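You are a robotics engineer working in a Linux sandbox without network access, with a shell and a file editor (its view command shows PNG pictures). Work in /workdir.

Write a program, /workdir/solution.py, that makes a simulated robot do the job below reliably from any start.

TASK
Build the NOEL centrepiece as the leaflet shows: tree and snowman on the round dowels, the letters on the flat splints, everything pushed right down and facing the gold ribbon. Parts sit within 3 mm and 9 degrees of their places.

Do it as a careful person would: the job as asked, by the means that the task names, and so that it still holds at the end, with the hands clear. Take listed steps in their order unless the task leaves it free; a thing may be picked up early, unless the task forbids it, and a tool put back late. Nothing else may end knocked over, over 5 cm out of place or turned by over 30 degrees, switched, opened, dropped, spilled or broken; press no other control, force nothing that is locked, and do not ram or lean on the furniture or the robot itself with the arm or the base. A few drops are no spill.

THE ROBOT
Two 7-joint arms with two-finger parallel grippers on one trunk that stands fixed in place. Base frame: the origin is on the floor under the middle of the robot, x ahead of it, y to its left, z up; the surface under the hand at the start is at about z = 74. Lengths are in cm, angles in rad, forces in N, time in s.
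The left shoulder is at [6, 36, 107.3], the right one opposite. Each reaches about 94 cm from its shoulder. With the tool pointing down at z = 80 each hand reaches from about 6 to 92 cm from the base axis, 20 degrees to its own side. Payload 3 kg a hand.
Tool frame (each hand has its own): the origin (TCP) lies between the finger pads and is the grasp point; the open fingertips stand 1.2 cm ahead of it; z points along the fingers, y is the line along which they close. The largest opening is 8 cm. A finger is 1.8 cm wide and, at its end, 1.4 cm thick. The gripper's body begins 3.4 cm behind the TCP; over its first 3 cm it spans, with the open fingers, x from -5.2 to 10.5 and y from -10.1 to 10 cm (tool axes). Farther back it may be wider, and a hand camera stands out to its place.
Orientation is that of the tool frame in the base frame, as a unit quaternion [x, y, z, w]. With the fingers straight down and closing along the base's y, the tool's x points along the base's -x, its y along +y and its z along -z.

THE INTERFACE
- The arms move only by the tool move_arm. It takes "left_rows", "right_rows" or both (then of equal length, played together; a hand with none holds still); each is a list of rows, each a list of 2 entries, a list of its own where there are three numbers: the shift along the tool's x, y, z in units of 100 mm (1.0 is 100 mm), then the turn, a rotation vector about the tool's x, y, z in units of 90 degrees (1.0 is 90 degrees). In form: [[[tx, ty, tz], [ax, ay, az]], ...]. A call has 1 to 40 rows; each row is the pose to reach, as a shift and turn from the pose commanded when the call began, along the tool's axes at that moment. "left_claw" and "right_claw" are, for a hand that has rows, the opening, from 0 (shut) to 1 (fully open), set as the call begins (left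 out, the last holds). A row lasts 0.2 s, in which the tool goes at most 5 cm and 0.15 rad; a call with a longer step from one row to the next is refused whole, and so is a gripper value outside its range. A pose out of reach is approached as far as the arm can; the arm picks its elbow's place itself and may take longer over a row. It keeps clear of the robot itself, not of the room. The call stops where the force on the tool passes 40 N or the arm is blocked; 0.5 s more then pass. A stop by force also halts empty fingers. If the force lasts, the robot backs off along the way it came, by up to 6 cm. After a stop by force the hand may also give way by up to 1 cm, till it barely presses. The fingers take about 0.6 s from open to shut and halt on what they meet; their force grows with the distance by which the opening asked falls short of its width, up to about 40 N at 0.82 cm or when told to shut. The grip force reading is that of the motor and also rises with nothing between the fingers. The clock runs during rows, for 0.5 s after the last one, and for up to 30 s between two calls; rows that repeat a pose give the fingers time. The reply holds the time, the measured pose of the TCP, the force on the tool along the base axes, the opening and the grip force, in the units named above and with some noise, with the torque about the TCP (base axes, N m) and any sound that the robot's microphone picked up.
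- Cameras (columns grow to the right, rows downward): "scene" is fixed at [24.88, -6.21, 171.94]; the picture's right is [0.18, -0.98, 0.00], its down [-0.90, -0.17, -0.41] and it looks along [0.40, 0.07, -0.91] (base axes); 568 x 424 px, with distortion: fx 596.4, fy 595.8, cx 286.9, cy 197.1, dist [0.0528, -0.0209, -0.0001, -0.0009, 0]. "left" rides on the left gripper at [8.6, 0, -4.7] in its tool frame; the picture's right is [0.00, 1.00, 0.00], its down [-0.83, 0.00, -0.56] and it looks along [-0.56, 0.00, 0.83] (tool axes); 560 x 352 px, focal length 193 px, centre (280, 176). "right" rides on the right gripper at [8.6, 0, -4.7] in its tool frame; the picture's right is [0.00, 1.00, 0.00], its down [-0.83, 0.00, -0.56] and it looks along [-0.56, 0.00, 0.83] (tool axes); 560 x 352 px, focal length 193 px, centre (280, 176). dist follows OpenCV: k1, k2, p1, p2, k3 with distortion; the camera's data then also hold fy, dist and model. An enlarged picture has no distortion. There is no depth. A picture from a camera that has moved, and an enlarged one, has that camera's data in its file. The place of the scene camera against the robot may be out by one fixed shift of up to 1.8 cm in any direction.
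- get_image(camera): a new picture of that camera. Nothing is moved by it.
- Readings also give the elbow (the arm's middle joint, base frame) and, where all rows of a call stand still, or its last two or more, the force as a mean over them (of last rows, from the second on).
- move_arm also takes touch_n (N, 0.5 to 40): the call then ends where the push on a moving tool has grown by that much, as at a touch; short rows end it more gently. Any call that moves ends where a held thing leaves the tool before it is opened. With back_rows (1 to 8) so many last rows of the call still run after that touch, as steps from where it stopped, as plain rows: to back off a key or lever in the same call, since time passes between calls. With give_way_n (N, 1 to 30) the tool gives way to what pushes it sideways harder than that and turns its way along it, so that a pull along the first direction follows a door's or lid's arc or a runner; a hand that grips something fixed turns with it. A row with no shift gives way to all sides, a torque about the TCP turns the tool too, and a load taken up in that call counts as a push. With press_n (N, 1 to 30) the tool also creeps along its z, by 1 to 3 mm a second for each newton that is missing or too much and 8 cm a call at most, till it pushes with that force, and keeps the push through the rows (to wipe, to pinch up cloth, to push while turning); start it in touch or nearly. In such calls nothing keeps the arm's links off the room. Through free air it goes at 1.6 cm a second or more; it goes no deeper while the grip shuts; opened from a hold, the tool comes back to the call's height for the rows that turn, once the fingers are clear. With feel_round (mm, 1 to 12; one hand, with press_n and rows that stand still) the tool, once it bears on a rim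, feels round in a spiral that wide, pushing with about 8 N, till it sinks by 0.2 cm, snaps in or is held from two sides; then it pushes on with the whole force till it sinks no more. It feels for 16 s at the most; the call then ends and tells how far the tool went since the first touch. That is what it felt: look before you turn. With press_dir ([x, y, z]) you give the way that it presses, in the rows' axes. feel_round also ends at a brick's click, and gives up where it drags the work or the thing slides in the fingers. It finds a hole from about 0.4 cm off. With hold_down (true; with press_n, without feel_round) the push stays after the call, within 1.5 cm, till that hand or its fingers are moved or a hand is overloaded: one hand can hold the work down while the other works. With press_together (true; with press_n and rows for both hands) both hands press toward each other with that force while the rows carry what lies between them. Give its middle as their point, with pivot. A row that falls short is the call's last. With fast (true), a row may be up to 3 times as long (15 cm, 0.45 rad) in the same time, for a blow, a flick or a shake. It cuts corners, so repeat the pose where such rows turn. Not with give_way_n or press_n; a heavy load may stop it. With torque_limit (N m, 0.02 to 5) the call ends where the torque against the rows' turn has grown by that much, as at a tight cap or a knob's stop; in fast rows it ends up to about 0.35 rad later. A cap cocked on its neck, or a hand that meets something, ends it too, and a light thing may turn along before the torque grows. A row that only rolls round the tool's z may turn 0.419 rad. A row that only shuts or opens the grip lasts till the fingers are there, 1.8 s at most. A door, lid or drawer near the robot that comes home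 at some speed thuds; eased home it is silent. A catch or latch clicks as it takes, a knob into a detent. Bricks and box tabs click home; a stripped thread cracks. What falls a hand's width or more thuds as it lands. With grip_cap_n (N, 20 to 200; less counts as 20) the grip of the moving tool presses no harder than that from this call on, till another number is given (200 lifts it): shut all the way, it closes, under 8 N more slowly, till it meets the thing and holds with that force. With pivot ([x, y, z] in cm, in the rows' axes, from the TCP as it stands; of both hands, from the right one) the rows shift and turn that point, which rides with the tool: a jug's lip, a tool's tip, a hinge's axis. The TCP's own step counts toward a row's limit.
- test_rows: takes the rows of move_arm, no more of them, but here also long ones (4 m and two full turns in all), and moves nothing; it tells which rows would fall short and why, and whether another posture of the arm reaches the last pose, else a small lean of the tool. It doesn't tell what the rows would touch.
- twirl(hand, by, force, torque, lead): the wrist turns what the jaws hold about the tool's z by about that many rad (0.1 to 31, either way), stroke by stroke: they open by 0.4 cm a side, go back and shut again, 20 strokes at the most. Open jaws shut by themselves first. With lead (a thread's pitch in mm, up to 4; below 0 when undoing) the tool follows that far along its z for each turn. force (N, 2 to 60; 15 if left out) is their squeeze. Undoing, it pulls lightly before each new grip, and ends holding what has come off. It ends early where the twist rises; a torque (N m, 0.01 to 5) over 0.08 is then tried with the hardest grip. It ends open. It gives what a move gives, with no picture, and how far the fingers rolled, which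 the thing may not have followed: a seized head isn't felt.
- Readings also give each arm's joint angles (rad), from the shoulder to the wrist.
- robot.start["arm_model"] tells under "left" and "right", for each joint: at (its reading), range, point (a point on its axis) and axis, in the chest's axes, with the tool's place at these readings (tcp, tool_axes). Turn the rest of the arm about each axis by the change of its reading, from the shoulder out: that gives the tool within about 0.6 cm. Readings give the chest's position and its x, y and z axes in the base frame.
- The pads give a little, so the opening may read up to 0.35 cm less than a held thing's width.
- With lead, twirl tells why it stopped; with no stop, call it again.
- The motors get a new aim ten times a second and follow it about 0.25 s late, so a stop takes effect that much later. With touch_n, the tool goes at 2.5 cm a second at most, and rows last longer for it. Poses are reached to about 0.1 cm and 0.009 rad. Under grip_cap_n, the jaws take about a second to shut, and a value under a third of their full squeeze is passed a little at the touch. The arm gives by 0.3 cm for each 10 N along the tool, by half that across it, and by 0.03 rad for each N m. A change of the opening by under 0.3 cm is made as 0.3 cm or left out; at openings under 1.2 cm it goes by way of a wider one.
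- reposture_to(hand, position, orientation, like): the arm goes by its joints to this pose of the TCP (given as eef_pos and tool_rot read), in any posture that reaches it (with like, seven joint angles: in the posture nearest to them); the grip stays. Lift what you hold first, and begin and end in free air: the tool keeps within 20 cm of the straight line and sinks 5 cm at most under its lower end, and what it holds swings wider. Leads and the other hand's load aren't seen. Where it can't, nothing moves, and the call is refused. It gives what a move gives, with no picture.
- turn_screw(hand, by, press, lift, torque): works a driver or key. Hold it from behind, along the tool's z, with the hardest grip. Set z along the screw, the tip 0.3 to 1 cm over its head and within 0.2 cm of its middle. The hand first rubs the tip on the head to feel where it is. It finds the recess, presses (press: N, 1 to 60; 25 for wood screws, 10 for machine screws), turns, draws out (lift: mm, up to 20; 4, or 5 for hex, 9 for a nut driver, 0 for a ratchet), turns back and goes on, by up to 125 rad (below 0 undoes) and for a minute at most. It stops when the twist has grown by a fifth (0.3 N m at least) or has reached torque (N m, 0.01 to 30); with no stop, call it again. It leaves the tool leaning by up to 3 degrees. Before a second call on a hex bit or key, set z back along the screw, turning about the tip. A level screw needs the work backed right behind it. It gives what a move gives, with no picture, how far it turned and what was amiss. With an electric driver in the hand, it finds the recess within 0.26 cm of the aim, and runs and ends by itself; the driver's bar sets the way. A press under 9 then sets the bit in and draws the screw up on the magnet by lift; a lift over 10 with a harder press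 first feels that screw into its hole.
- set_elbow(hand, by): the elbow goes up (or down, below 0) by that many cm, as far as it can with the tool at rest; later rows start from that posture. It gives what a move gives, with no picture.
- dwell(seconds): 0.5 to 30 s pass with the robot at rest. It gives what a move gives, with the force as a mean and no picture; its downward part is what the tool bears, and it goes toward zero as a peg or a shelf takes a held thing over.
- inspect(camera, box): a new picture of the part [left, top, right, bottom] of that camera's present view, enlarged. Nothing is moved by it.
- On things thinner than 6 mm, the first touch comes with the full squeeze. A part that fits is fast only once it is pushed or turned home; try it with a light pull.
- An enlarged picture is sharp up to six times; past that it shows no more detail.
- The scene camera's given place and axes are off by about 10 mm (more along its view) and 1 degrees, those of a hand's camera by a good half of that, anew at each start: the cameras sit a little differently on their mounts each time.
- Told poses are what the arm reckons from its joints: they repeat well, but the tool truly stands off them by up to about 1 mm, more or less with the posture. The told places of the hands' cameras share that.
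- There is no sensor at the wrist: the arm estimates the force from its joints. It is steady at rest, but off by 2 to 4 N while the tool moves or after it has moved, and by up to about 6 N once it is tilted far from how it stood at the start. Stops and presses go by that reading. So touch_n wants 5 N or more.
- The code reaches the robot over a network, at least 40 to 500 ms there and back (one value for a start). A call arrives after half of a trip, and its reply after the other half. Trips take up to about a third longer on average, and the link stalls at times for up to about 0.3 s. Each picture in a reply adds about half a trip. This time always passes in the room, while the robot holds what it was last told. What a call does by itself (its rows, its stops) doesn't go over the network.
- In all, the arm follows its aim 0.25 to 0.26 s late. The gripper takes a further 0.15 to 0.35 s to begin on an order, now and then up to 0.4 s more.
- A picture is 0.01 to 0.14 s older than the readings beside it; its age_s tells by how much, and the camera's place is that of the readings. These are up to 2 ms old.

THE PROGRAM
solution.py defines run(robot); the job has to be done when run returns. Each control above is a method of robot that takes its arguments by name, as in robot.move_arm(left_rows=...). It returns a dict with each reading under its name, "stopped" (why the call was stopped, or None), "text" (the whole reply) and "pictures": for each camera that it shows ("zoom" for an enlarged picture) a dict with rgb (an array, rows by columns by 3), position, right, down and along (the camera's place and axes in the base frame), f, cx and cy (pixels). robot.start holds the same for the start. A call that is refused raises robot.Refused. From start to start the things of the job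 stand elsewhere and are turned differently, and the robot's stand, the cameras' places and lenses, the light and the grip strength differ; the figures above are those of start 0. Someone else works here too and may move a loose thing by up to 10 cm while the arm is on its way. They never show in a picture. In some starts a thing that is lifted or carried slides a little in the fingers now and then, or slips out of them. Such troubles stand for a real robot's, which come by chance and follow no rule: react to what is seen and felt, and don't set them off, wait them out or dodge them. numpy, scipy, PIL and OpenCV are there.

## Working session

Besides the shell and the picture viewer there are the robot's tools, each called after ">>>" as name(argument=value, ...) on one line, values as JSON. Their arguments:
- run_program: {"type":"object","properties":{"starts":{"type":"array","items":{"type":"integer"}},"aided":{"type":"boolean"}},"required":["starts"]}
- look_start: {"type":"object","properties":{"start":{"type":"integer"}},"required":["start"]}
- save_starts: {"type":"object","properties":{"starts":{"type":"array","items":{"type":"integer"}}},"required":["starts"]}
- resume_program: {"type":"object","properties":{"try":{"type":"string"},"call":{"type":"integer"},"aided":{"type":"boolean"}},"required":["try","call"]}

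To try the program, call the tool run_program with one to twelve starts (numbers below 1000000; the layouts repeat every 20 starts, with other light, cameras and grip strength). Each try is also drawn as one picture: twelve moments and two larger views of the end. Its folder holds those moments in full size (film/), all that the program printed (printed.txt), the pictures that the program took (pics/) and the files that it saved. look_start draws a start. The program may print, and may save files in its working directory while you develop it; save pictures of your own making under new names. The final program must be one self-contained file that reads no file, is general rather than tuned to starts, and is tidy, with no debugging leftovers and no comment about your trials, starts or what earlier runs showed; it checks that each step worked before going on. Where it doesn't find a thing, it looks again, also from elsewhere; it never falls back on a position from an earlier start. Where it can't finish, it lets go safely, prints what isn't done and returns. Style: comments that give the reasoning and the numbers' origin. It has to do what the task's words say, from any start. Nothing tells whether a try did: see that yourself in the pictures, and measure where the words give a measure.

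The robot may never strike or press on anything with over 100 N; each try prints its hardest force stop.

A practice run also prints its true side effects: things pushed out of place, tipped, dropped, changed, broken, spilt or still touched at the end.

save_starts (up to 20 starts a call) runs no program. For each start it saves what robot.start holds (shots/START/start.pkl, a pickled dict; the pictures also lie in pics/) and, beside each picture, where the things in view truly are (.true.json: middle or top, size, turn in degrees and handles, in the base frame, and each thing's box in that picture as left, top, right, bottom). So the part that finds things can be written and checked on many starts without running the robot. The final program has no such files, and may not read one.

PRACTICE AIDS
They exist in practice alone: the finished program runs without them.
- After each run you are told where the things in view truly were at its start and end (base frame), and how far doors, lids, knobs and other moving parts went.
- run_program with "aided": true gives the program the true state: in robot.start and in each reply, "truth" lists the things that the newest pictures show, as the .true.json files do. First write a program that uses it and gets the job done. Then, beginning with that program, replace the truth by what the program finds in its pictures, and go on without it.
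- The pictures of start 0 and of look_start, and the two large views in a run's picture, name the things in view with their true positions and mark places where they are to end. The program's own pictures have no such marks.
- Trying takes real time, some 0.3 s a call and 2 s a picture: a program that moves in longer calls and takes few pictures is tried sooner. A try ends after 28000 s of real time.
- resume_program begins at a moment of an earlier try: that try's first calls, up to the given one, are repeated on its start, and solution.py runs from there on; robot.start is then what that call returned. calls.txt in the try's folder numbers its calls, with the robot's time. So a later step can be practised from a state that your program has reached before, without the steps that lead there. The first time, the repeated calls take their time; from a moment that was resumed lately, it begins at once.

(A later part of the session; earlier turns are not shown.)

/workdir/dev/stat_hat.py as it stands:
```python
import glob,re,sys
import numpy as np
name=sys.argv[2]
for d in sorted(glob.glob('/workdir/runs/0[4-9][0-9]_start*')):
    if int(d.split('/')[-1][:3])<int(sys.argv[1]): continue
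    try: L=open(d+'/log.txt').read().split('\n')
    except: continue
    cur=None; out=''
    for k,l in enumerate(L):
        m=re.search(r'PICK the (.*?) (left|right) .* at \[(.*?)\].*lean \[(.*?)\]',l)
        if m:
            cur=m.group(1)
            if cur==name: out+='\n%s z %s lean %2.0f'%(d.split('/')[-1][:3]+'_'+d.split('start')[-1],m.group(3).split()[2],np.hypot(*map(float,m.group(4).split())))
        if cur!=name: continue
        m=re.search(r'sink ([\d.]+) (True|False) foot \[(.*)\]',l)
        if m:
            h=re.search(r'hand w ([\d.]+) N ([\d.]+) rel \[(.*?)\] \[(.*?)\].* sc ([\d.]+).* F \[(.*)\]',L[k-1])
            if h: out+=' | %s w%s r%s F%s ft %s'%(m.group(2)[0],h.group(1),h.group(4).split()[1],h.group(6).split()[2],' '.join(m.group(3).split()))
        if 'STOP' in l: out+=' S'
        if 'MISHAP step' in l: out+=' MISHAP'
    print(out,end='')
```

>>> run_program(starts=[91,92,93,94,95,96])

```text
start 91: the program ran to its end; ended at 1593 s after 1049 calls; force stops 0; side effects: none; picture: runs/055_start91/film.png
truly, at the start (base frame, cm): round bamboo dowel middle [59.1, 28.9, 80.4], turned -90.0 degrees; round bamboo dowel middle [59.3, 25.1, 80.4], turned -90.0 degrees; flat bamboo splint middle [39.3, 31.8, 76.5], turned -90.0 degrees; flat bamboo splint middle [39.3, 29.2, 76.5], turned -90.0 degrees; flat bamboo splint middle [39.3, 26.6, 76.5], turned -90.0 degrees; flat bamboo splint middle [39.3, 24.0, 76.5], turned -90.0 degrees; largest green tree tier middle [50.8, 19.0, 75.9], turned -90.0 degrees; large green tree tier middle [34.9, 16.2, 75.9], turned 63.0 degrees; small green tree tier middle [62.8, 33.5, 75.9], turned -44.0 degrees; smallest green tree tier middle [47.0, 24.6, 75.9], turned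 89.0 degrees; gold tree star middle [59.2, 17.0, 77.1], turned -90.0 degrees; snowman body middle [57.9, -12.0, 77.1], turned 65.0 degrees; snowman head middle [59.4, -25.1, 76.6], turned -146.0 degrees; black snowman hat middle [60.7, -31.1, 75.9], turned -89.0 degrees; red letter n middle [49.8, -29.3, 78.0], turned -90.0 degrees; red letter o middle [45.2, -21.0, 78.0], turned -26.0 degrees
truly, at the end (base frame, cm): round bamboo dowel middle [52.7, -15.8, 77.1], turned 78.0 degrees; round bamboo dowel middle [59.3, 25.1, 80.4], turned -90.0 degrees; flat bamboo splint middle [39.3, 31.8, 76.5], turned -90.0 degrees; flat bamboo splint middle [39.3, 29.2, 76.5], turned -90.0 degrees; flat bamboo splint middle [39.3, 26.6, 76.5], turned -90.0 degrees; flat bamboo splint middle [39.3, 24.0, 76.5], turned -90.0 degrees; largest green tree tier middle [50.8, 19.0, 75.9], turned -90.0 degrees; large green tree tier middle [34.9, 16.2, 75.9], turned 63.0 degrees; small green tree tier middle [62.8, 33.5, 75.9], turned -44.0 degrees; smallest green tree tier middle [47.0, 24.6, 75.9], turned 89.0 degrees; gold tree star middle [59.2, 17.0, 77.1], turned -90.0 degrees; snowman body middle [51.6, -16.1, 77.3], turned -83.0 degrees; snowman head middle [55.6, -15.5, 77.2], turned -83.0 degrees; black snowman hat middle [59.1, -14.0, 76.3], turned -55.0 degrees; red letter n middle [49.8, -29.3, 78.0], turned -90.0 degrees; red letter o middle [45.2, -21.0, 78.0], turned -26.0 degrees
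solution.py:2446: RuntimeWarning: invalid value encountered in arccos
  g=[g for g in hat.grips if abs(np.arccos(-g.tool[2,2])-np.radians(12*k))<.01]
solution.py:2449: RuntimeWarning: invalid value encountered in arccos
  keep=hat.grips; hat.grips=[g for g in keep if abs(np.arccos(-g.tool[2,2])-np.radians(12*k))<.01]
the hat: the snowman's dowel is not in its place
the snowman's dowel: there is no room for a grip
the snowman's dowel: there is no room for a grip
the snowman's dowel: there is no room for a grip
the snowman's dowel: it is not where it seemed to be
the snowman's dowel: there is no room for a grip
the snowman's dowel: it is not where it seemed to be
the snowman's dowel: it is not where it seemed to be
the snowman's dowel: there is no room for a grip
the snowman's dowel: there is no room for a grip
the snowman's dowel: there is no room for a grip
the snowman's dowel: there is no room for a grip
HAT FAILED

start 92: the program ran to its end; ended at 1976 s after 1540 calls; force stops 0; side effects: none; picture: runs/055_start92/film.png
truly, at the start (base frame, cm): round bamboo dowel middle [64.1, 33.9, 80.4], turned -90.0 degrees; round bamboo dowel middle [64.1, 30.0, 80.4], turned -90.0 degrees; largest green tree tier middle [55.8, 24.0, 75.9], turned -90.0 degrees; large green tree tier middle [50.0, 30.6, 75.9], turned 171.0 degrees; small green tree tier middle [64.1, 41.1, 75.9], turned 153.0 degrees; smallest green tree tier middle [47.8, 23.8, 75.9], turned -90.0 degrees; gold tree star middle [64.2, 22.0, 77.1], turned -90.0 degrees; snowman body middle [62.3, -8.5, 77.1], turned 4.0 degrees; snowman head middle [51.0, -30.8, 76.6], turned -79.0 degrees; black snowman hat middle [67.6, -27.3, 75.9], turned -20.0 degrees; red letter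 n middle [53.4, -22.8, 78.0], turned 71.0 degrees; red letter o middle [43.1, -15.9, 78.0], turned 149.0 degrees; red letter e middle [42.2, -31.3, 78.0], turned 168.0 degrees; red letter l middle [53.4, -16.3, 78.0], turned -123.0 degrees; white foam plinth middle [50.8, 5.0, 76.3], turned -90.0 degrees; centrepiece work board middle [53.8, 5.0, 75.6], turned -90.0 degrees
truly, at the end (base frame, cm): round bamboo dowel middle [64.1, 30.0, 80.4], turned -90.0 degrees; largest green tree tier middle [55.8, 24.0, 75.9], turned -90.0 degrees; large green tree tier middle [50.0, 30.6, 75.9], turned 171.0 degrees; small green tree tier middle [64.1, 41.1, 75.9], turned 153.0 degrees; smallest green tree tier middle [47.8, 23.8, 75.9], turned -90.0 degrees; gold tree star middle [64.2, 22.0, 77.1], turned -90.0 degrees; snowman body middle [53.5, -2.2, 79.9], turned -91.0 degrees; snowman head middle [53.0, -2.2, 83.9], turned -90.0 degrees; black snowman hat middle [53.5, -2.2, 86.7], turned -84.0 degrees; red letter n middle [53.4, -22.8, 78.0], turned 71.0 degrees; red letter o middle [43.1, -15.9, 78.0], turned 149.0 degrees; red letter e middle [42.2, -31.3, 78.0], turned 168.0 degrees; red letter l middle [53.4, -16.3, 78.0], turned -123.0 degrees
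solution.py:2446: RuntimeWarning: invalid value encountered in arccos
  g=[g for g in hat.grips if abs(np.arccos(-g.tool[2,2])-np.radians(12*k))<.01]
solution.py:2449: RuntimeWarning: invalid value encountered in arccos
  keep=hat.grips; hat.grips=[g for g in keep if abs(np.arccos(-g.tool[2,2])-np.radians(12*k))<.01]
the hat: the fingers have no room
the body: it is turned
the body: something has been moved
the body: it is turned
the body: something has been moved
the body: it is turned
the body: something has been moved
the body: it is turned
the body: something has been moved
the body: it is turned
the body: something has been moved
the body: it is turned
the head: it is turned
the body: it is turned
the body: it is turned
the body: something has been moved
the body: it is turned
the head: it is not on its seat
>> the body -23 True True 356 s
the head: it is turned
the head: it is turned
the head: it is turned
>> the head 32 True True 223 s

start 93: the program ran to its end; ended at 1814 s after 1352 calls; force stops 0; side effects: none; picture: runs/055_start93/film.png
truly, at the start (base frame, cm): round bamboo dowel middle [64.1, 23.9, 80.4], turned -90.0 degrees; round bamboo dowel middle [64.1, 20.0, 80.4], turned -90.0 degrees; flat bamboo splint middle [44.3, 26.8, 76.5], turned -90.0 degrees; flat bamboo splint middle [44.3, 24.2, 76.5], turned -90.0 degrees; flat bamboo splint middle [44.3, 21.6, 76.5], turned -90.0 degrees; flat bamboo splint middle [44.3, 19.0, 76.5], turned -90.0 degrees; largest green tree tier middle [55.8, 14.0, 75.9], turned -90.0 degrees; large green tree tier middle [37.5, 17.1, 75.6], turned 152.0 degrees; small green tree tier middle [49.9, 20.6, 75.9], turned -111.0 degrees; smallest green tree tier middle [60.8,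 -11.0, 75.9], turned 170.0 degrees; gold tree star middle [64.2, 12.0, 77.1], turned -90.0 degrees; snowman body middle [61.6, -16.9, 77.1], turned -154.0 degrees; snowman head middle [60.0, -37.6, 76.6], turned -92.0 degrees; black snowman hat middle [66.7, -36.0, 75.9], turned -94.0 degrees; red letter n middle [48.3, -40.1, 78.0], turned -42.0 degrees; red letter o middle [44.5, -29.0, 78.0], turned 23.0 degrees
truly, at the end (base frame, cm): round bamboo dowel middle [53.5, -18.8, 78.8], turned 169.0 degrees; round bamboo dowel middle [64.1, 20.0, 80.4], turned -90.0 degrees; flat bamboo splint middle [44.3, 26.8, 76.5], turned -90.0 degrees; flat bamboo splint middle [44.3, 24.2, 76.5], turned -90.0 degrees; flat bamboo splint middle [44.3, 21.6, 76.5], turned -90.0 degrees; flat bamboo splint middle [44.3, 19.0, 76.5], turned -90.0 degrees; largest green tree tier middle [51.7, 24.9, 75.9], turned -90.0 degrees; large green tree tier middle [64.8, 3.0, 75.9], turned -20.0 degrees; small green tree tier middle [57.8, 28.9, 75.9], turned -160.0 degrees; smallest green tree tier middle [60.8, -11.0, 75.9], turned 170.0 degrees; gold tree star middle [64.2, 12.0, 77.1], turned -90.0 degrees; snowman body middle [53.5, -17.5, 80.1], turned 89.0 degrees; snowman head middle [52.9, -20.8, 76.8], turned 89.0 degrees; black snowman hat middle [64.7, -25.8, 75.9], turned -40.0 degrees; red letter n middle [48.3, -40.1, 78.0], turned -42.0 degrees; red letter o middle [44.5, -29.0, 78.0], turned 23.0 degrees
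solution.py:2446: RuntimeWarning: invalid value encountered in arccos
  g=[g for g in hat.grips if abs(np.arccos(-g.tool[2,2])-np.radians(12*k))<.01]
solution.py:2449: RuntimeWarning: invalid value encountered in arccos
  keep=hat.grips; hat.grips=[g for g in keep if abs(np.arccos(-g.tool[2,2])-np.radians(12*k))<.01]
the hat: it won't go on
the hat: the snowman's dowel is not in its place
the snowman's dowel: there is no room for a grip
the snowman's dowel: there is no room for a grip
the snowman's dowel: there is no room for a grip
the snowman's dowel: there is no room for a grip
the snowman's dowel: there is no room for a grip
the snowman's dowel: there is no room for a grip
the snowman's dowel: there is no room for a grip
the snowman's dowel: there is no room for a grip
HAT FAILED

start 94: the program ran to its end; ended at 2333 s after 1596 calls; force stops 0; side effects: none; picture: runs/055_start94/film.png
truly, at the start (base frame, cm): round bamboo dowel middle [59.1, 23.9, 80.4], turned -90.0 degrees; round bamboo dowel middle [59.3, 20.1, 80.4], turned -90.0 degrees; largest green tree tier middle [50.8, 14.0, 75.9], turned -90.0 degrees; large green tree tier middle [51.3, 29.8, 75.9], turned -5.0 degrees; small green tree tier middle [34.9, 33.9, 75.6], turned 168.0 degrees; smallest green tree tier middle [43.0, 17.1, 75.9], turned 124.0 degrees; gold tree star middle [59.2, 12.0, 77.1], turned -90.0 degrees; snowman body middle [56.9, -20.4, 77.1], turned 35.0 degrees; snowman head middle [55.5, -30.5, 76.6], turned 100.0 degrees; black snowman hat middle [57.0, -40.7, 75.9], turned 121.0 degrees; red letter n middle [56.6, -35.5, 78.0], turned -6.0 degrees; red letter o middle [40.9, -23.6, 78.0], turned -177.0 degrees; red letter e middle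 [41.6, -36.7, 78.0], turned 56.0 degrees; red letter l middle [48.0, -26.2, 78.0], turned -43.0 degrees; centrepiece leaflet middle [78.9, -9.6, 87.3], turned -78.0 degrees; white foam plinth middle [45.8, -5.0, 76.3], turned -90.0 degrees
truly, at the end (base frame, cm): round bamboo dowel middle [59.1, 23.9, 80.4], turned -90.0 degrees; round bamboo dowel middle [48.4, -12.2, 81.0], turned -118.0 degrees; flat bamboo splint middle [39.3, 21.6, 76.5], turned -90.0 degrees; flat bamboo splint middle [39.3, 19.0, 76.5], turned -90.0 degrees; largest green tree tier middle [50.8, 14.0, 75.9], turned -90.0 degrees; large green tree tier middle [51.3, 29.8, 75.9], turned -5.0 degrees; small green tree tier middle [34.9, 33.9, 75.6], turned 168.0 degrees; smallest green tree tier middle [43.0, 17.1, 75.9], turned 124.0 degrees; gold tree star middle [59.2, 12.0, 77.1], turned -90.0 degrees; snowman body middle [48.4, -12.2, 79.9], turned -92.0 degrees; snowman head middle [47.9, -12.2, 83.9], turned -90.0 degrees; black snowman hat middle [48.4, -12.2, 86.7], turned 112.0 degrees; red letter n middle [56.6, -35.5, 78.0], turned -6.0 degrees; red letter o middle [40.9, -23.6, 78.0], turned -177.0 degrees; red letter e middle [41.6, -36.7, 78.0], turned 56.0 degrees; red letter l middle [48.0, -26.2, 78.0], turned -43.0 degrees
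the body: something has been moved
the body: it is turned
solution.py:2446: RuntimeWarning: invalid value encountered in arccos
  g=[g for g in hat.grips if abs(np.arccos(-g.tool[2,2])-np.radians(12*k))<.01]
solution.py:2449: RuntimeWarning: invalid value encountered in arccos
  keep=hat.grips; hat.grips=[g for g in keep if abs(np.arccos(-g.tool[2,2])-np.radians(12*k))<.01]
the body: it is turned
the body: it is turned
the head: it is not on its seat
the body: it is turned
the body: it is turned
the body: it is turned
the body: something has been moved
the body: it is turned
the body: it is turned
the body: something has been moved
the body: it is turned
the head: it is not on its seat
>> the body -76 True True 730 s
the head: it is turned
the head: it is turned
the head: it is turned
>> the head -53 True True 245 s

start 95: the program crashed; ended at 2467 s after 1801 calls; force stops 1, the hardest at 40 N; side effects: none; picture: runs/055_start95/film.png
truly, at the start (base frame, cm): round bamboo dowel middle [59.1, 23.9, 80.4], turned -90.0 degrees; round bamboo dowel middle [59.3, 20.1, 80.4], turned -90.0 degrees; largest green tree tier middle [53.2, 18.2, 75.9], turned -155.0 degrees; large green tree tier middle [36.2, 32.6, 75.9], turned -103.0 degrees; small green tree tier middle [58.2, 31.9, 75.9], turned 52.0 degrees; smallest green tree tier middle [42.8, 18.8, 75.9], turned -93.0 degrees; gold tree star middle [59.2, 12.0, 77.1], turned -90.0 degrees; snowman body middle [57.1, -20.9, 77.1], turned 24.0 degrees; snowman head middle [51.7, -41.4, 76.6], turned 33.0 degrees; black snowman hat middle [64.6, -36.3, 75.7], turned 57.0 degrees; red letter n middle [49.8, -34.4, 78.0], turned -90.0 degrees; red letter o middle [44.0, -29.3,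 78.0], turned -67.0 degrees; red letter e middle [40.7, -39.1, 78.0], turned -94.0 degrees; red letter l middle [49.8, -25.2, 78.0], turned -90.0 degrees; centrepiece leaflet middle [78.5, -1.6, 87.3], turned -97.0 degrees; white foam plinth middle [45.8, -5.0, 76.3], turned -90.0 degrees
truly, at the end (base frame, cm): round bamboo dowel middle [59.1, 23.9, 80.4], turned -90.0 degrees; round bamboo dowel middle [48.3, -12.1, 81.0], turned -123.0 degrees; flat bamboo splint middle [39.3, 21.6, 76.5], turned -90.0 degrees; flat bamboo splint middle [39.3, 19.0, 76.5], turned -90.0 degrees; largest green tree tier middle [53.2, 18.2, 75.9], turned -155.0 degrees; large green tree tier middle [36.2, 32.6, 75.9], turned -103.0 degrees; small green tree tier middle [58.2, 31.9, 75.9], turned 52.0 degrees; smallest green tree tier middle [42.8, 18.8, 75.9], turned -93.0 degrees; gold tree star middle [59.2, 12.0, 77.1], turned -90.0 degrees; snowman body middle [48.3, -12.1, 79.9], turned -125.0 degrees; snowman head middle [47.9, -11.8, 83.9], turned -124.0 degrees; black snowman hat middle [48.3, -12.1, 86.7], turned -147.0 degrees; red letter n middle [49.8, -34.4, 78.0], turned -90.0 degrees; red letter o middle [44.0, -29.3, 78.0], turned -67.0 degrees; red letter e middle [40.7, -39.1, 78.0], turned -94.0 degrees; red letter l middle [49.8, -25.2, 78.0], turned -90.0 degrees
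the hat: stopped in row 9 (right hand): the held thing left the tool; the commanded pose is now the measured one
the hat: it is not in the hand
solution.py:2446: RuntimeWarning: invalid value encountered in arccos
  g=[g for g in hat.grips if abs(np.arccos(-g.tool[2,2])-np.radians(12*k))<.01]
solution.py:2449: RuntimeWarning: invalid value encountered in arccos
  keep=hat.grips; hat.grips=[g for g in keep if abs(np.arccos(-g.tool[2,2])-np.radians(12*k))<.01]
the hat: it has moved
the hat: it is not in the hand
the body: it is turned
the body: something has been moved
the body: it is turned
the body: something has been moved
the body: it is turned
the body: something has been moved
the body: it is turned
the body: something has been moved
the body: it is turned
the body: something has been moved
the body: it is turned
the body: something has been moved
the body: it is turned
the body: something has been moved
the body: it is turned
the body: something has been moved
the body: it is turned
the body: something has been moved
the body: it is turned
the body: something has been moved
the body: it is turned
the body: something has been moved
the body: it is turned
the body: something has been moved
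the body: it is turned
the body: it is turned
the body: something has been moved
the head: it is turned
Traceback (most recent call last):
  File "solution.py", line 2430, in run
    job.work()
    ~~~~~~~~^^
  File "solution.py", line 2455, in work
    t0=ST['t']; log('RESTORE'); print('>>',part.name,round(np.degrees(a)),ok,self.finish(S),'%.0f s'%(ST['t']-t0))
                                                                             ~~~~~~~~~~~^^^
  File "solution.py", line 2290, in finish
    self.examine(part)
    ~~~~~~~~~~~~^^^^^^
  File "solution.py", line 2361, in g
    try: r=f(self,*a,**k)
           ~^^^^^^^^^^^^^
  File "solution.py", line 1871, in examine
    views = self.views_of(arm, around(apply(guess, part.shape.corners), 1.0), viewpoint(part.place(), yaw, 11, 13))
                                      ~~~~~^^^^^^^^^^^^^^^^^^^^^^^^^^^
  File "solution.py", line 50, in apply
    return np.asarray(points, float) @ p[:3, :3].T + p[:3, 3]
                                       ~^^^^^^^^
TypeError: 'NoneType' object is not subscriptable

start 96: the program ran to its end; ended at 1808 s after 1200 calls; force stops 2, the hardest at 40 N; side effects: none; picture: runs/055_start96/film.png
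truly, at the start (base frame, cm): round bamboo dowel middle [64.1, 23.9, 80.4], turned -90.0 degrees; round bamboo dowel middle [64.1, 20.0, 80.4], turned -90.0 degrees; flat bamboo splint middle [44.3, 21.6, 76.5], turned -90.0 degrees; largest green tree tier middle [53.6, 17.9, 75.9], turned -1.0 degrees; large green tree tier middle [51.4, 28.0, 75.9], turned -5.0 degrees; small green tree tier middle [59.5, 32.2, 75.9], turned 141.0 degrees; smallest green tree tier middle [47.8, 13.8, 75.9], turned -90.0 degrees; gold tree star middle [64.2, 12.0, 77.1], turned -90.0 degrees; snowman body middle [61.7, -15.3, 77.1], turned 67.0 degrees; snowman head middle [61.7, -38.4, 76.6], turned 112.0 degrees; black snowman hat middle [50.4, -39.8, 75.9], turned -27.0 degrees; red letter n middle [55.2, -35.2, 78.0], turned 95.0 degrees; red letter o middle [46.3, -25.3, 78.0], turned -90.0 degrees; red letter e middle [43.8, -36.7, 78.0], turned 23.0 degrees; red letter l middle [51.0, -23.1, 78.0], turned 36.0 degrees; white foam plinth middle [50.8, -5.0, 76.3], turned -90.0 degrees
truly, at the end (base frame, cm): round bamboo dowel middle [53.1, -11.1, 83.1], turned -108.0 degrees; round bamboo dowel middle [64.1, 20.0, 80.4], turned -90.0 degrees; flat bamboo splint middle [44.3, 24.2, 76.5], turned -90.0 degrees; flat bamboo splint middle [44.3, 21.6, 76.5], turned -90.0 degrees; flat bamboo splint middle [44.3, 19.0, 76.5], turned -90.0 degrees; largest green tree tier middle [53.6, 17.9, 75.9], turned -1.0 degrees; large green tree tier middle [51.4, 28.0, 75.9], turned -5.0 degrees; small green tree tier middle [59.5, 32.2, 75.9], turned 141.0 degrees; smallest green tree tier middle [47.8, 13.8, 75.9], turned -90.0 degrees; gold tree star middle [64.2, 12.0,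 77.1], turned -90.0 degrees; snowman body middle [53.1, -11.1, 79.9], turned -91.0 degrees; snowman head middle [52.6, -11.1, 83.9], turned -89.0 degrees; black snowman hat middle [64.8, -20.1, 75.9], turned -167.0 degrees; red letter n middle [55.2, -35.2, 78.0], turned 95.0 degrees; red letter o middle [46.3, -25.3, 78.0], turned -90.0 degrees; red letter e middle [43.8, -36.7, 78.0], turned 23.0 degrees
solution.py:2446: RuntimeWarning: invalid value encountered in arccos
  g=[g for g in hat.grips if abs(np.arccos(-g.tool[2,2])-np.radians(12*k))<.01]
solution.py:2449: RuntimeWarning: invalid value encountered in arccos
  keep=hat.grips; hat.grips=[g for g in keep if abs(np.arccos(-g.tool[2,2])-np.radians(12*k))<.01]
the hat: the snowman's dowel is not in its place
the snowman's dowel: there is no room for a grip
the snowman's dowel: it is not where it seemed to be
the snowman's dowel: there is no room for a grip
the snowman's dowel: it is not where it seemed to be
the snowman's dowel: there is no room for a grip
the snowman's dowel: it is not where it seemed to be
the snowman's dowel: there is no room for a grip
the snowman's dowel: it has moved
the snowman's dowel: there is no room for a grip
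the snowman's dowel: something has been moved
HAT FAILED
```

```bash
cd /workdir/dev; python3 stat_hat.py 55 hat | cut -c1-420; echo; a=$(grep "== BUILD 9" ../runs/055_start93/log.txt | head -1 | awk '{print $1}'); grep -n "won't" ../runs/055_start93/log.txt
```

```text
055_91 z 1.4 lean  0 | T w1.33 r-0.6 F3.5 ft 0.04 0.05 0.15 | T w1.97 r-0.9 F0.8 ft -0.1 0.13 0.12
055_91 z 1.4 lean  0
055_91 z 1.7 lean  0 | T w1.36 r0.1 F7.5 ft 0.03 0.05 0.35 | F w1.94 r-18.8 F3.5 ft 0.03 0.39 0.37 MISHAP S S MISHAP MISHAP MISHAP MISHAP MISHAP MISHAP MISHAP S MISHAP MISHAP MISHAP MISHAP
055_92 z 1.7 lean  0 | T w1.41 r-0.5 F1.8 ft 0.01 0.08 0.13 | T w2.24 r-2.9 F-0.2 ft 0.05 0.11 0.1
055_92 z 1.4 lean  0
055_92 z 1.4 lean  0 | T w1.36 r-1.8 F5.2 ft 0.03 0.1 0.26 | T w1.98 r-1.6 F2.5 ft 0.06 0.02 0.15
055_92 z 1.7 lean 12
055_92 z 1.7 lean 12 MISHAP
055_92 z 1.7 lean 12 | T w1.39 r-0.4 F2.1 ft -0.04 -0. 0.18 | T w1.96 r1.4 F-1.1 ft 0. 0.03 0.38
055_92 z 1.7 lean 24
055_92 z 1.7 lean 24 | T w1.41 r0.6 F3.6 ft 0.02 0.09 0.11 | T w1.98 r-0.8 F1.7 ft -0.1 0.19 0.16 MISHAP MISHAP MISHAP MISHAP MISHAP MISHAP MISHAP
055_93 z 1.4 lean  0 | T w1.41 r-0.3 F3.5 ft 0.05 0.14 0.17 | T w2.2 r-0.1 F-0.1 ft 0. -0.03 0.03
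055_93 z 1.4 lean  0
055_93 z 1.4 lean  0 | T w1.37 r0.2 F7.8 ft 0.1 0. 0.3 | F w2.2 r-18.8 F5.8 ft 0.17 0.1 0.03 | F w2.2 r-22.2 F14.5 ft 0.1 0.13 0.7 S | F w2.2 r-22.1 F4.7 ft 0.13 0.02 0.91 | F w2.2 r-22.2 F12.3 ft 0.14 0.16 0.63 S | F w2.2 r-22.1 F4.4 ft 0.18 0.15 0.82 S | F w2.2 r-22.1 F5.6 ft 0.09 0.08 0.82 | F w2.2 r-22.2 F12.5 ft 0.13 0.13 0.5 | F w2.2 r-22. F11.8 ft 0.09 0.09 0.58 MISHAP
055_93 z 1.7 lean  0 | F w2.17 r-0.4 F9.9 ft 0.1 0.06 0.53 | F w2.17 r-0.4 F10.3 ft 0.06 0.06 0.47 | F w2.17 r0.1 F9.6 ft 0.01 -0.02 0.39 | T w2.17 r0. F8.9 ft 0.04 -0.02 0.36 | F w2.17 r-0.2 F19.4 ft 0.16 -0. 0.81 | T w2.17 r-0. F7.5 ft 0.13 -0.04 0.32 | F w2.17 r-0.2 F18.1 ft 0.21 0.04 0.86 | F w2.24 r-4.7 F6.9 ft 0.33 1.24 0.44 | T w2.17 r-20. F4.5 ft 0.04 0.02 0.24 | F w2.17 r-20.8 F10.9 ft 0.11 0.1 0.49 MISHAP M
055_94 z 1.7 lean 12 | T w1.29 r-0.2 F2.1 ft 0.08 -0.04 0.2 | T w1.97 r-3.2 F0.3 ft 0.14 0.1 0.45
055_94 z 1.4 lean  0
055_94 z 1.4 lean  0 | T w1.33 r0.4 F1.6 ft 0.04 -0.01 0.17 | T w2.01 r-0.7 F-1.7 ft 0.08 0.16 0.1
055_94 z 1.7 lean 11
055_94 z 1.7 lean 12 | T w1.29 r0.5 F3.6 ft 0.04 -0.07 0.19 | T w1.97 r-0.8 F0.2 ft 0.05 0.06 0.39
055_94 z 1.7 lean 24
055_94 z 1.7 lean 24 S | F w1.29 r-0.6 F1.1 ft 0.01 0.06 0.41 | T w1.29 r-0.6 F2.1 ft 0.05 0.07 0.15 | T w1.97 r-2.2 F-1.8 ft 0.02 0.07 0.08 S S MISHAP S MISHAP MISHAP
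055_95 z 1.7 lean 12 S MISHAP
055_95 z -0.4 lean 14 S MISHAP
055_95 z 1.7 lean  0 S | T w1.35 r-0.3 F4.2 ft 0.03 0.07 0.17 | T w2.23 r-0.4 F3.2 ft -0.01 0.15 0.15
055_95 z 1.4 lean  0
055_95 z 1.7 lean  0 | T w1.4 r-0.9 F8.5 ft 0.09 0. 0.3 | T w2.2 r-8.6 F0.4 ft 0.01 0.09 0.26
055_95 z 1.7 lean 11 S
055_95 z 1.7 lean 12 | T w1.4 r0.1 F3.6 ft -0.01 0.11 0.19 | T w2.25 r2.4 F0.1 ft -0.11 -0.01 0.24
055_95 z 1.7 lean 24
055_95 z 1.7 lean 24 MISHAP
055_95 z 1.7 lean 24 | T w1.4 r-0.6 F7.4 ft 0.06 -0. 0.34 MISHAP
055_95 z -0.2 lean 14
055_95 z 1.7 lean 24 | T w1.38 r-0.6 F4.7 ft 0.02 -0.04 0.17 | T w1.95 r1.6 F3.9 ft -0.02 0.01 0.41 MISHAP MISHAP MISHAP MISHAP MISHAP MISHAP MISHAP MISHAP MISHAP MISHAP MISHAP MISHAP MISHAP
055_96 z 1.7 lean  0 | T w1.37 r-0.4 F4. ft 0.02 0.07 0.16 | T w2.22 r-1.6 F2.6 ft 0.02 0.11 0.13
055_96 z 1.4 lean  0
055_96 z 1.4 lean  0 | T w1.37 r-0.2 F5.7 ft 0.08 0.05 0.29 | F w2.18 r-14.7 F8.3 ft 0.1 0.06 0.02 MISHAP MISHAP MISHAP MISHAP MISHAP S S MISHAP MISHAP S S MISHAP MISHAP MISHAP

137: 579   693   MISHAP insert it won't go on
138: 579   693   MISHAP step it won't go on
```

```bash
cd /workdir/dev; a=$(grep "DISTURB" ../runs/055_start92/log.txt | head -1 | awk '{print $1}'); grep -v "   test" ../runs/055_start92/log.txt | awk -v a=$a '$1>=a' | cut -c1-200 | grep -v "let go\|MISHAP step" | head -70
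```

```text
 647   829   examine the hat (array([0.02, 0.04, 0.06]), 'yaw 104.9 tilt 0.5') [86] sc 0.91 seen 70
 647   829 DISTURB the body -22.838522715264006
 647   829 == BUILD 7 the body
 668   855   examine the body (array([ 0.02, -0.01,  0.09]), 'yaw 2.3 tilt 0.8') [87] sc 0.81 seen 113
 669   855 ADJUST the body right cost 20.40 w 5.0 open 6.4 at [ 0.5 -0.5  2.7] from [53.3 -2.3 80. ] yaw -43 to [53.3 -2.3 77.7] yaw -68 lean [54. 22.] rise 0.00
 673   862    refit the body False [88] sc 0.17 seen 7 d [ 0.16 -0.27  0.  ] r [ 0.   0.  -1.1] n1
 673   862   MISHAP adjust something has been moved
 705   896 find: missing [] found [('the body', [53.4, -2.3, 79.9], 0)] cpu 1
 726   924   examine the body (array([ 0.02, -0.01,  0.09]), 'yaw 2.3 tilt 0.9') [90] sc 0.81 seen 114
 727   924 ADJUST the body right cost 20.40 w 5.0 open 6.4 at [ 0.5 -0.5  2.7] from [53.3 -2.3 80. ] yaw -43 to [53.3 -2.3 77.7] yaw -68 lean [54. 22.] rise 0.00
 731   931    refit the body False [91] sc 0.19 seen 7 d [ 0.29 -0.12  0.01] r [ 0.   0.  -0.6] n1
 731   931   MISHAP adjust something has been moved
 738   944    untwist right [-0.12 -0.64 -0.29  2.26 -0.17  1.5  -0.34]
 764   967 find: missing [] found [('the body', [53.3, -2.3, 79.9], 1)] cpu 1
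 785   996   examine the body (array([ 0.02, -0.01,  0.09]), 'yaw 2.6 tilt 0.5') [93] sc 0.82 seen 114
 786   996 ADJUST the body right cost 20.38 w 5.0 open 6.4 at [ 0.5 -0.5  2.7] from [53.3 -2.3 80. ] yaw -43 to [53.3 -2.3 77.7] yaw -68 lean [54. 22.] rise 0.00
 790  1003    refit the body False [94] sc 0.15 seen 7 d [0.4  0.06 0.  ] r [-0.   0.   0.8] n1
 790  1003   MISHAP adjust something has been moved
 797  1014    untwist right [-0.12 -0.64 -0.28  2.27 -0.17  1.49 -0.34]
 823  1037 find: missing [] found [('the body', [53.3, -2.3, 79.9], 1)] cpu 2
 844  1066   examine the body (array([ 0.01, -0.  ,  0.08]), 'yaw 2.6 tilt 0.6') [96] sc 0.80 seen 114
 845  1066 ADJUST the body right cost 20.38 w 5.0 open 6.4 at [ 0.5 -0.5  2.7] from [53.3 -2.3 80. ] yaw -43 to [53.3 -2.3 77.7] yaw -68 lean [54. 22.] rise 0.00
 849  1073    refit the body False [97] sc 0.16 seen 7 d [ 0.27 -0.29  0.01] r [ 0.   0.  -0.2] n1
 849  1073   MISHAP adjust something has been moved
 856  1084    untwist right [-0.11 -0.64 -0.29  2.27 -0.17  1.49 -0.34]
 882  1108 find: missing [] found [('the body', [53.3, -2.3, 79.9], 2)] cpu 2
 903  1138   examine the body (array([ 0.02, -0.01,  0.08]), 'yaw 2.6 tilt 0.4') [99] sc 0.81 seen 113
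 904  1138 ADJUST the body right cost 20.37 w 5.0 open 6.4 at [ 0.5 -0.5  2.7] from [53.3 -2.3 80. ] yaw -43 to [53.3 -2.3 77.7] yaw -68 lean [54. 22.] rise 0.00
 908  1144    refit the body False [100] sc 0.22 seen 7 d [ 0.22 -0.23  0.  ] r [ 0.   0.  -0.6] n1
 908  1144   MISHAP adjust something has been moved
 940  1178 find: missing [] found [('the body', [53.4, -2.3, 79.9], 1)] cpu 2
 961  1207   examine the body (array([ 0.01, -0.02,  0.09]), 'yaw 2.7 tilt 0.4') [102] sc 0.82 seen 113
 964  1216    untwist right [-0.12 -0.64 -0.28  2.27 -0.17  1.49 -0.34]
 965  1216 ADJUST the body right cost 20.37 w 5.0 open 6.4 at [ 0.5 -0.5  2.7] from [53.3 -2.3 80. ] yaw -42 to [53.3 -2.3 77.7] yaw -68 lean [54. 22.] rise 0.00
 969  1221    refit the body True [103] sc 0.80 seen 11 d [ 0.07 -0.    0.  ] r [ 0.   0.  -1.4] n1
 977  1234    close 4.65 True 4.69 2.5
1007  1278   examine the body (array([0.16, 0.02, 0.09]), 'yaw -21.9 tilt 1.1') [104] sc 0.81 seen 116
1007  1278 RESTORE
1016  1287   examine the hat (array([0.22, 0.05, 0.05]), 'yaw 101.9 tilt 0.4') [105] sc 0.90 seen 71
1037  1313   examine the head (array([0.21, 0.17, 0.09]), 'yaw -16.6 tilt 0.6') [106] sc 0.85 seen 100
1058  1340   examine the body (array([0.15, 0.03, 0.09]), 'yaw -21.7 tilt 1.6') [107] sc 0.81 seen 117
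1058  1340 == BUILD 7 the body
1079  1368   examine the body (array([0.15, 0.02, 0.08]), 'yaw -21.9 tilt 0.8') [108] sc 0.81 seen 116
1080  1368 ADJUST the body right cost 16.52 w 5.0 open 6.4 at [ 0.5 -0.5  2.7] from [53.5 -2.2 80. ] yaw -67 to [53.3 -2.3 77.7] yaw -45 lean [41. 41.] rise 0.00
1084  1374    refit the head False [109] sc 0.21 seen 7 d [ 0.03 -0.05 -0.  ] r [ 0.  -0.  -0.7] n1
1084  1374    refit the body True [110] sc 0.00 seen 0 d [0. 0. 0.] r [0. 0. 0.] n1
1084  1374   MISHAP adjust something has been moved
1116  1407 find: missing [] found [('the head', [53.1, -2.1, 83.9], 0)] cpu 1
1137  1435   examine the body (array([0.16, 0.04, 0.08]), 'yaw -21.7 tilt 1.2') [112] sc 0.81 seen 116
1140  1444    untwist right [-0.12 -0.64 -0.28  2.26 -0.17  1.5  -0.34]
1141  1444 ADJUST the body left cost 16.18 w 5.0 open 6.4 at [0.5 0.5 2.7] from [53.5 -2.2 80. ] yaw 23 to [53.3 -2.3 77.7] yaw 45 lean [-41.  41.] rise 0.00
1145  1450    refit the body True [113] sc 0.70 seen 9 d [-0.    0.07 -0.01] r [ 0.2 -0.1  1.4] n1
1153  1462    close 4.65 True 4.62 0.5
1183  1506   examine the body (array([ 0.13,  0.08, -0.02]), 'yaw 0.5 tilt 1.2') [114] sc 0.76 seen 112
1183  1506 == BUILD 8 the head
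1192  1514   examine the head  [115] sc 0.51 seen 43
1192  1514   MISHAP examine it is not on its seat
1199  1526    untwist left [-0.12 -0.64 -0.29  2.26 -0.17  1.5  -0.34]
1223  1546 find: missing [] found [('the head', [53.0, -2.3, 83.9], 0)] cpu 1
1244  1574   examine the head (array([ 0.18, -0.08,  0.08]), 'yaw 7.9 tilt 0.5') [117] sc 0.86 seen 48
1253  1582   examine the hat (array([0.2 , 0.01, 0.07]), 'yaw 104.4 tilt 0.5') [118] sc 0.91 seen 69
1274  1607   examine the head (array([ 0.18, -0.08,  0.08]), 'yaw 7.9 tilt 0.4') [119] sc 0.86 seen 48
1295  1634   examine the body (array([ 0.17, -0.03,  0.1 ]), 'yaw 0.3 tilt 0.7') [120] sc 0.82 seen 114
1295  1634 DISTURB the head 31.53105794269569
1295  1634 == BUILD 8 the head
1316  1661   examine the head (array([ 0.19, -0.08,  0.07]), 'yaw 7.9 tilt 0.5') [121] sc 0.86 seen 48
1319  1669    untwist right [-0.12 -0.63 -0.28  2.26 -0.17  1.5  -0.33]
1320  1669 ADJUST the head left cost 12.92 w 3.9 open 5.3 at [-0.   0.   1.8] from [53.  -2.3 84. ] yaw 143 to [53.3 -2.3 82.2] yaw 166 lean [-11. -47.] rise 0.00
1324  1680    refit the head True [122] sc 0.68 seen 8 d [-0.08  0.12 -0.01] r [-0.1 -0.3  0.3] n1
1336  1696    close 3.55 True 3.59 1.0
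```

```bash
cd /workdir/dev; for s in 96 93 91; do a=$(grep "PICK the hat" ../runs/055_start$s/log.txt | sed -n 2p | awk '{print $1}'); grep -v "   test" ../runs/055_start$s/log.txt | awk -v a=$a '$1>=a-20 && $1<=a+125' | cut -c6-170 | grep -v "refit.*True" | head -30; echo; done
```

```text
  431    hand w 2.22 N 16.6 rel [-0.11  0.01 -0.01] [ 0.1 -1.6 -0.1] [38] sc 0.92 seen 19 n 3 z 87.63 F [-0.2  0.4  2.6]
  431    sink 0.8000000000000007 True foot [0.02 0.11 0.13]
  431    let go w 2.22 16.6 F [-0.2  0.4  2.6] foot [0.02 0.11 0.03]
  446   examine the hat (array([0.08, 0.04, 0.06]), 'yaw 74.9 tilt 0.4') [39] sc 0.90 seen 70
  446 PICK the hat right cost 0.87 w 2.2 open 3.6 at [0.  0.  1.4] from [ 53.4 -12.1  86.7] yaw 60 to [ 64.8 -20.   74.8] yaw 30 lean [ 0. -0.] rise 0.00 q [ 0.3   0
  459    close 0.00 True 2.22 21.3
  459    hand w 2.22 N 21.3 rel [-0.08  0.01 -0.03] [-0.4  0.4 -0.1] [42] sc 0.93 seen 19 n 1 z 87.32 F [ 1.9 -0.3  0.8]
  463    hand w 2.22 N 20.8 rel [-0.1   0.01 -0.01] [-0.6 -0.  -0.1] [43] sc 0.90 seen 19 n 1 z 90.31 F [ 1.8  0.2 -1.1]
  467    hand w 2.22 N 20.7 rel [-0.11  0.01 -0.  ] [-0.3 -0.5 -0.2] [44] sc 0.95 seen 19 n 1 z 78.04 F [ 0.6 -1.5  1.2]
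  470    let go w 2.22 21.2 F [ 0.6 -0.4  1. ] foot [0.04 0.03 0.02]
  475 == BUILD 9 the hat
  475 PICK the hat right cost 0.88 w 2.2 open 3.6 at [0.  0.  1.4] from [ 64.8 -20.   75.9] yaw 30 to [ 53.3 -12.2  85.6] yaw 105 lean [ 0. -0.] rise 0.00 q [ 0.26  
  487    close 0.00 True 1.37 17.9
  487    hand w 1.37 N 17.9 rel [0.   0.02 0.05] [ 0.1 -0.5 -0.1] [47] sc 0.97 seen 19 n 1 z 76.57 F [ 0.6 -1.  -0.8]
  490    hand w 1.37 N 18.0 rel [0.01 0.02 0.05] [ 0.3 -0.5 -0.1] [48] sc 0.93 seen 19 n 1 z 79.50 F [ 0.8  0.1 -0.6]
  498    sight [-0.04  0.09  0.14] [49] sc 0.92 seen 6 d [-0.04 -0.02  0.03] r [0.1 0.1 0. ] n1
  499    hand w 1.37 N 18.0 rel [0.   0.02 0.05] [ 0.  -0.4 -0.1] [50] sc 0.94 seen 19 n 1 z 92.06 F [ 2.3 -1.1  0.6]
  501    hand w 1.37 N 17.9 rel [0.02 0.02 0.04] [-0.  -0.2 -0.2] [51] sc 0.92 seen 19 n 1 z 89.48 F [ 0.2 -0.2  1.5]
  506    hand w 1.37 N 18.2 rel [0.02 0.02 0.04] [ 0.  -0.2 -0.1] [52] sc 0.94 seen 19 n 3 z 88.03 F [2.  1.5 5.7]
  506    sink 0.55 True foot [0.08 0.05 0.29]
  514    hand w 2.18 N 17.3 rel [0.31 0.01 0.46] [  0.  -14.7   0.2] [53] sc 0.76 seen 13 n 50 z 87.65 F [ 2.6 -2.1  8.3]
  514    sink 0.8000000000000007 False foot [0.1  0.06 0.02]
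  516    hand w 2.18 N 17.4 rel [0.41 0.01 0.46] [  0.2 -23.3   0.4] [54] sc 0.77 seen 15 n 1 z 92.14 F [ 2.7 -0.7  0.2]
  522    sight MISHAP [55] sc 0.11 seen 6 d [-0.11  0.32  0.01] r [ 0.1  0.  -0. ] n1
  522   MISHAP sight the snowman's dowel is not in its place
  522   MISHAP insert the snowman's dowel is not in its place
  522   MISHAP step the snowman's dowel is not in its place
  526 PUT AWAY
  532    hand w 2.18 N 18.0 rel [0.5  0.02 0.42] [  0.4 -25.3   0.6] [56] sc 0.88 seen 14 n 1 z 79.65 F [ 0.8 -0.7  0.5]
  536    let go w 2.18 17.6 F [ 2.  -0.8 -0.2] foot [-0.05 -0.01  0.1 ]

  472    hand w 2.2 N 12.8 rel [ 0.03  0.   -0.02] [ 0.  -0.1  0.2] [38] sc 0.94 seen 19 n 3 z 87.29 F [-0.8  0.  -0.1]
  472    sink 0.8000000000000007 True foot [ 0.   -0.03  0.03]
  472    let go w 2.2 12.8 F [-0.8  0.  -0.1] foot [ 0.   -0.03 -0.07]
  489   examine the hat (array([ 0.02, -0.16, -0.07]), 'yaw -76.7 tilt 0.6') [39] sc 0.92 seen 70
  489 PICK the hat right cost 0.85 w 2.2 open 3.6 at [0.  0.  1.4] from [ 53.5 -12.4  86.7] yaw 73 to [ 65.  -26.   74.9] yaw 60 lean [ 0. -0.] rise 0.00 q [ 0.33  0
  503    close 0.00 True 2.17 24.1
  503    hand w 2.17 N 24.1 rel [-0.06 -0.    0.01] [-0.   0.4 -0.1] [42] sc 0.94 seen 19 n 1 z 87.27 F [-1.4 -0.3  1.8]
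  507    hand w 2.17 N 24.0 rel [-0.07 -0.    0.02] [-0.2  0.1 -0.1] [43] sc 0.95 seen 18 n 1 z 90.27 F [-1.  -0.3 -2.1]
  512    hand w 2.17 N 24.0 rel [-0.1  -0.    0.04] [-0.  -0.4 -0.1] [44] sc 0.97 seen 18 n 1 z 78.15 F [-1.2  0.  -1.1]
  516    let go w 2.17 23.8 F [-0.9 -0.4  0.8] foot [ 0.02  0.03 -0.  ]
  522 == BUILD 9 the hat
  522 PICK the hat right cost 0.85 w 2.2 open 3.6 at [0.  0.  1.4] from [ 65.  -26.   75.9] yaw 60 to [ 53.4 -12.2  85.7] yaw 75 lean [ 0. -0.] rise 0.00 q [ 0.17  0
  535    close 0.00 True 1.37 16.2
  535    hand w 1.37 N 16.2 rel [-0.01 -0.03  0.13] [-0.5 -0.1 -0.1] [47] sc 0.94 seen 18 n 1 z 76.59 F [-1.5 -0.1  1.1]
  538    hand w 1.37 N 16.0 rel [-0.02 -0.03  0.14] [-0.3 -0.2 -0. ] [48] sc 0.92 seen 18 n 1 z 79.58 F [-0.9  0.  -2.3]
  546    sight [-0.03 -0.11 -0.07] [49] sc 0.90 seen 6 d [ 0.07 -0.09  0.02] r [ 0.2  0.1 -0.1] n1
  548    hand w 1.37 N 16.2 rel [ 0.01 -0.03  0.11] [-0.4  0.7  0. ] [50] sc 0.87 seen 18 n 1 z 92.34 F [-0.4  0.6 -0.4]
  550    hand w 1.37 N 15.4 rel [-0.01 -0.04  0.12] [-0.5  0.2 -0. ] [51] sc 0.88 seen 18 n 1 z 89.41 F [-1.3  0.  -0.5]
  555    hand w 1.37 N 16.2 rel [-0.01 -0.04  0.13] [-0.6  0.2 -0. ] [52] sc 0.88 seen 18 n 3 z 88.00 F [-0.9  0.6  7.8]
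  555    sink 0.55 True foot [0.1 0.  0.3]
  565    hand w 2.2 N 12.8 rel [0.34 0.   0.33] [  0.  -18.8  -0. ] [53] sc 0.79 seen 12 n 36 z 87.57 F [-0.6  0.8  5.8]
  565    sink 0.8000000000000007 False foot [0.17 0.1  0.03]
  568    hand w 2.2 N 12.3 rel [0.37 0.   0.33] [  0.2 -21.9   0.2] [54] sc 0.91 seen 16 n 1 z 92.22 F [-1.4  0.3 -1.3]
  574    sight [ 0.03  0.31 -0.03] [55] sc 0.46 seen 6 d [0.06 0.44 0.03] r [0.2 0.  0. ] n1
  576    hand w 2.2 N 12.3 rel [0.36 0.   0.33] [  0.2 -22.2   0.1] [56] sc 0.93 seen 16 n 1 z 92.42 F [-0.2 -0.3  0. ]
  578    hand w 2.2 N 12.7 rel [0.37 0.   0.33] [  0.1 -22.3   0. ] [57] sc 0.93 seen 16 n 1 z 89.55 F [-1.2  0.1  1. ]
  584    hand w 2.2 N 12.5 rel [0.37 0.01 0.33] [  0.1 -22.2  -0.1] [58] sc 0.94 seen 15 n 3 z 88.45 F [-1.7  0.6 14.5]
  584    sink 0.55 False foot [0.1  0.13 0.7 ]
  586    hand w 2.2 N 11.9 rel [0.37 0.   0.33] [  0.1 -22.2  -0. ] [59] sc 0.93 seen 15 n 1 z 92.39 F [-0.7  0.3 -1.2]
  592    sight [0.06 0.4  0.01] [60] sc 0.49 seen 6 d [0.02 0.09 0.04] r [0.  0.1 0. ] n1

  454    hand w 1.97 N 1.4 rel [-0.12  0.04 -0.05] [-0.1 -0.9  0.1] [38] sc 0.92 seen 20 n 3 z 87.33 F [ 1.3 -1.1  0.8]
  454    sink 0.8000000000000007 True foot [-0.1   0.13  0.12]
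  454    let go w 1.97 1.4 F [ 1.3 -1.1  0.8] foot [-0.1   0.13  0.02]
  470   examine the hat (array([-0.01,  0.02,  0.02]), 'yaw -152.1 tilt 0.7') [39] sc 0.92 seen 66
  470 PICK the hat right cost 0.83 w 2.2 open 3.6 at [0.  0.  1.4] from [48.3 -7.2 86.7] yaw 88 to [ 59.9 -14.   74.9] yaw 15 lean [ 0. -0.] rise 0.00 q [ 0.24 -0.05
  484    close 0.00 True 2.2 21.1
  484    hand w 2.2 N 21.1 rel [-0.14  0.06 -0.07] [-1.5 -0.9 -0.1] [42] sc 0.87 seen 19 n 1 z 87.38 F [-0.1  0.7  2.1]
  488    hand w 2.2 N 21.3 rel [-0.15  0.05 -0.06] [-1.3 -1.  -0.3] [43] sc 0.90 seen 19 n 1 z 90.36 F [ 0.  -1.1 -0.4]
  494    hand w 2.2 N 21.0 rel [-0.13  0.06 -0.08] [-1.5 -1.6 -0.3] [44] sc 0.91 seen 19 n 1 z 78.16 F [0.1 0.  0.5]
  498    let go w 2.2 20.9 F [ 0.2 -0.4  1. ] foot [0.   0.   0.02]
  503 == BUILD 9 the hat
  503 PICK the hat right cost 1.03 w 2.2 open 3.6 at [0.  0.  1.7] from [ 59.9 -14.   75.9] yaw 15 to [48.4 -7.2 85.7] yaw 75 lean [ 0. -0.] rise 0.00 q [ 0.32  0.56
  514    close 0.00 True 1.36 19.2
  514    hand w 1.36 N 19.2 rel [-0.03  0.    0.07] [-0.4 -0.2 -0.1] [47] sc 0.91 seen 19 n 1 z 76.88 F [0.1 0.8 1.1]
  518    hand w 1.36 N 19.1 rel [-0.    0.    0.05] [-0.6 -0.1 -0.1] [48] sc 0.91 seen 19 n 1 z 79.86 F [ 1.   0.8 -0.2]
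  525    sight [-0.18  0.08  0.  ] [49] sc 0.94 seen 6 d [-0.12  0.08 -0.04] r [ 0.3 -0.1 -0.1] n1
  527    hand w 1.36 N 18.8 rel [-0.05  0.    0.09] [-0.6 -0.  -0.1] [50] sc 0.90 seen 19 n 1 z 92.49 F [0.2 0.2 1. ]
  529    hand w 1.36 N 18.8 rel [-0.03  0.    0.07] [-0.6  0.2 -0.1] [51] sc 0.89 seen 19 n 1 z 89.78 F [-0.2 -0.3  2.3]
  534    hand w 1.36 N 19.5 rel [-0.04  0.    0.08] [-0.5  0.1 -0.2] [52] sc 0.88 seen 19 n 3 z 88.33 F [0.2 0.  7.5]
  534    sink 0.55 True foot [0.03 0.05 0.35]
  542    hand w 1.94 N 2.4 rel [ 0.15  0.04 -0.12] [ -0.5 -18.8  -0.8] [53] sc 0.80 seen 16 n 38 z 87.71 F [-0.2  0.   3.5]
  542    sink 0.8000000000000007 False foot [0.03 0.39 0.37]
  545    hand w 1.94 N 2.3 rel [ 0.13  0.04 -0.08] [ -0.6 -21.6  -0.7] [54] sc 0.87 seen 17 n 1 z 92.57 F [ 0.2 -1.  -0.3]
  551    sight MISHAP [55] sc 0.00 seen 6 d [-0.  0.  0.] r [0. 0. 0.] n1
  551   MISHAP sight the snowman's dowel is not in its place
  551   MISHAP insert the snowman's dowel is not in its place
  551   MISHAP step the snowman's dowel is not in its place
  555 PUT AWAY
  561    STOP row 5 (right hand): the held thing left the tool [] [60.05, -13.94, 78.17] [0.0, 0.4, -0.1]
  562    hand w 1.94 N 2.2 rel [-0.3  -0.01 -0.18] [-1.8 20.8  0.3] [56] sc 0.45 seen 18 n 48 z 78.21 F [-0.7  0.4 -0.1]
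```

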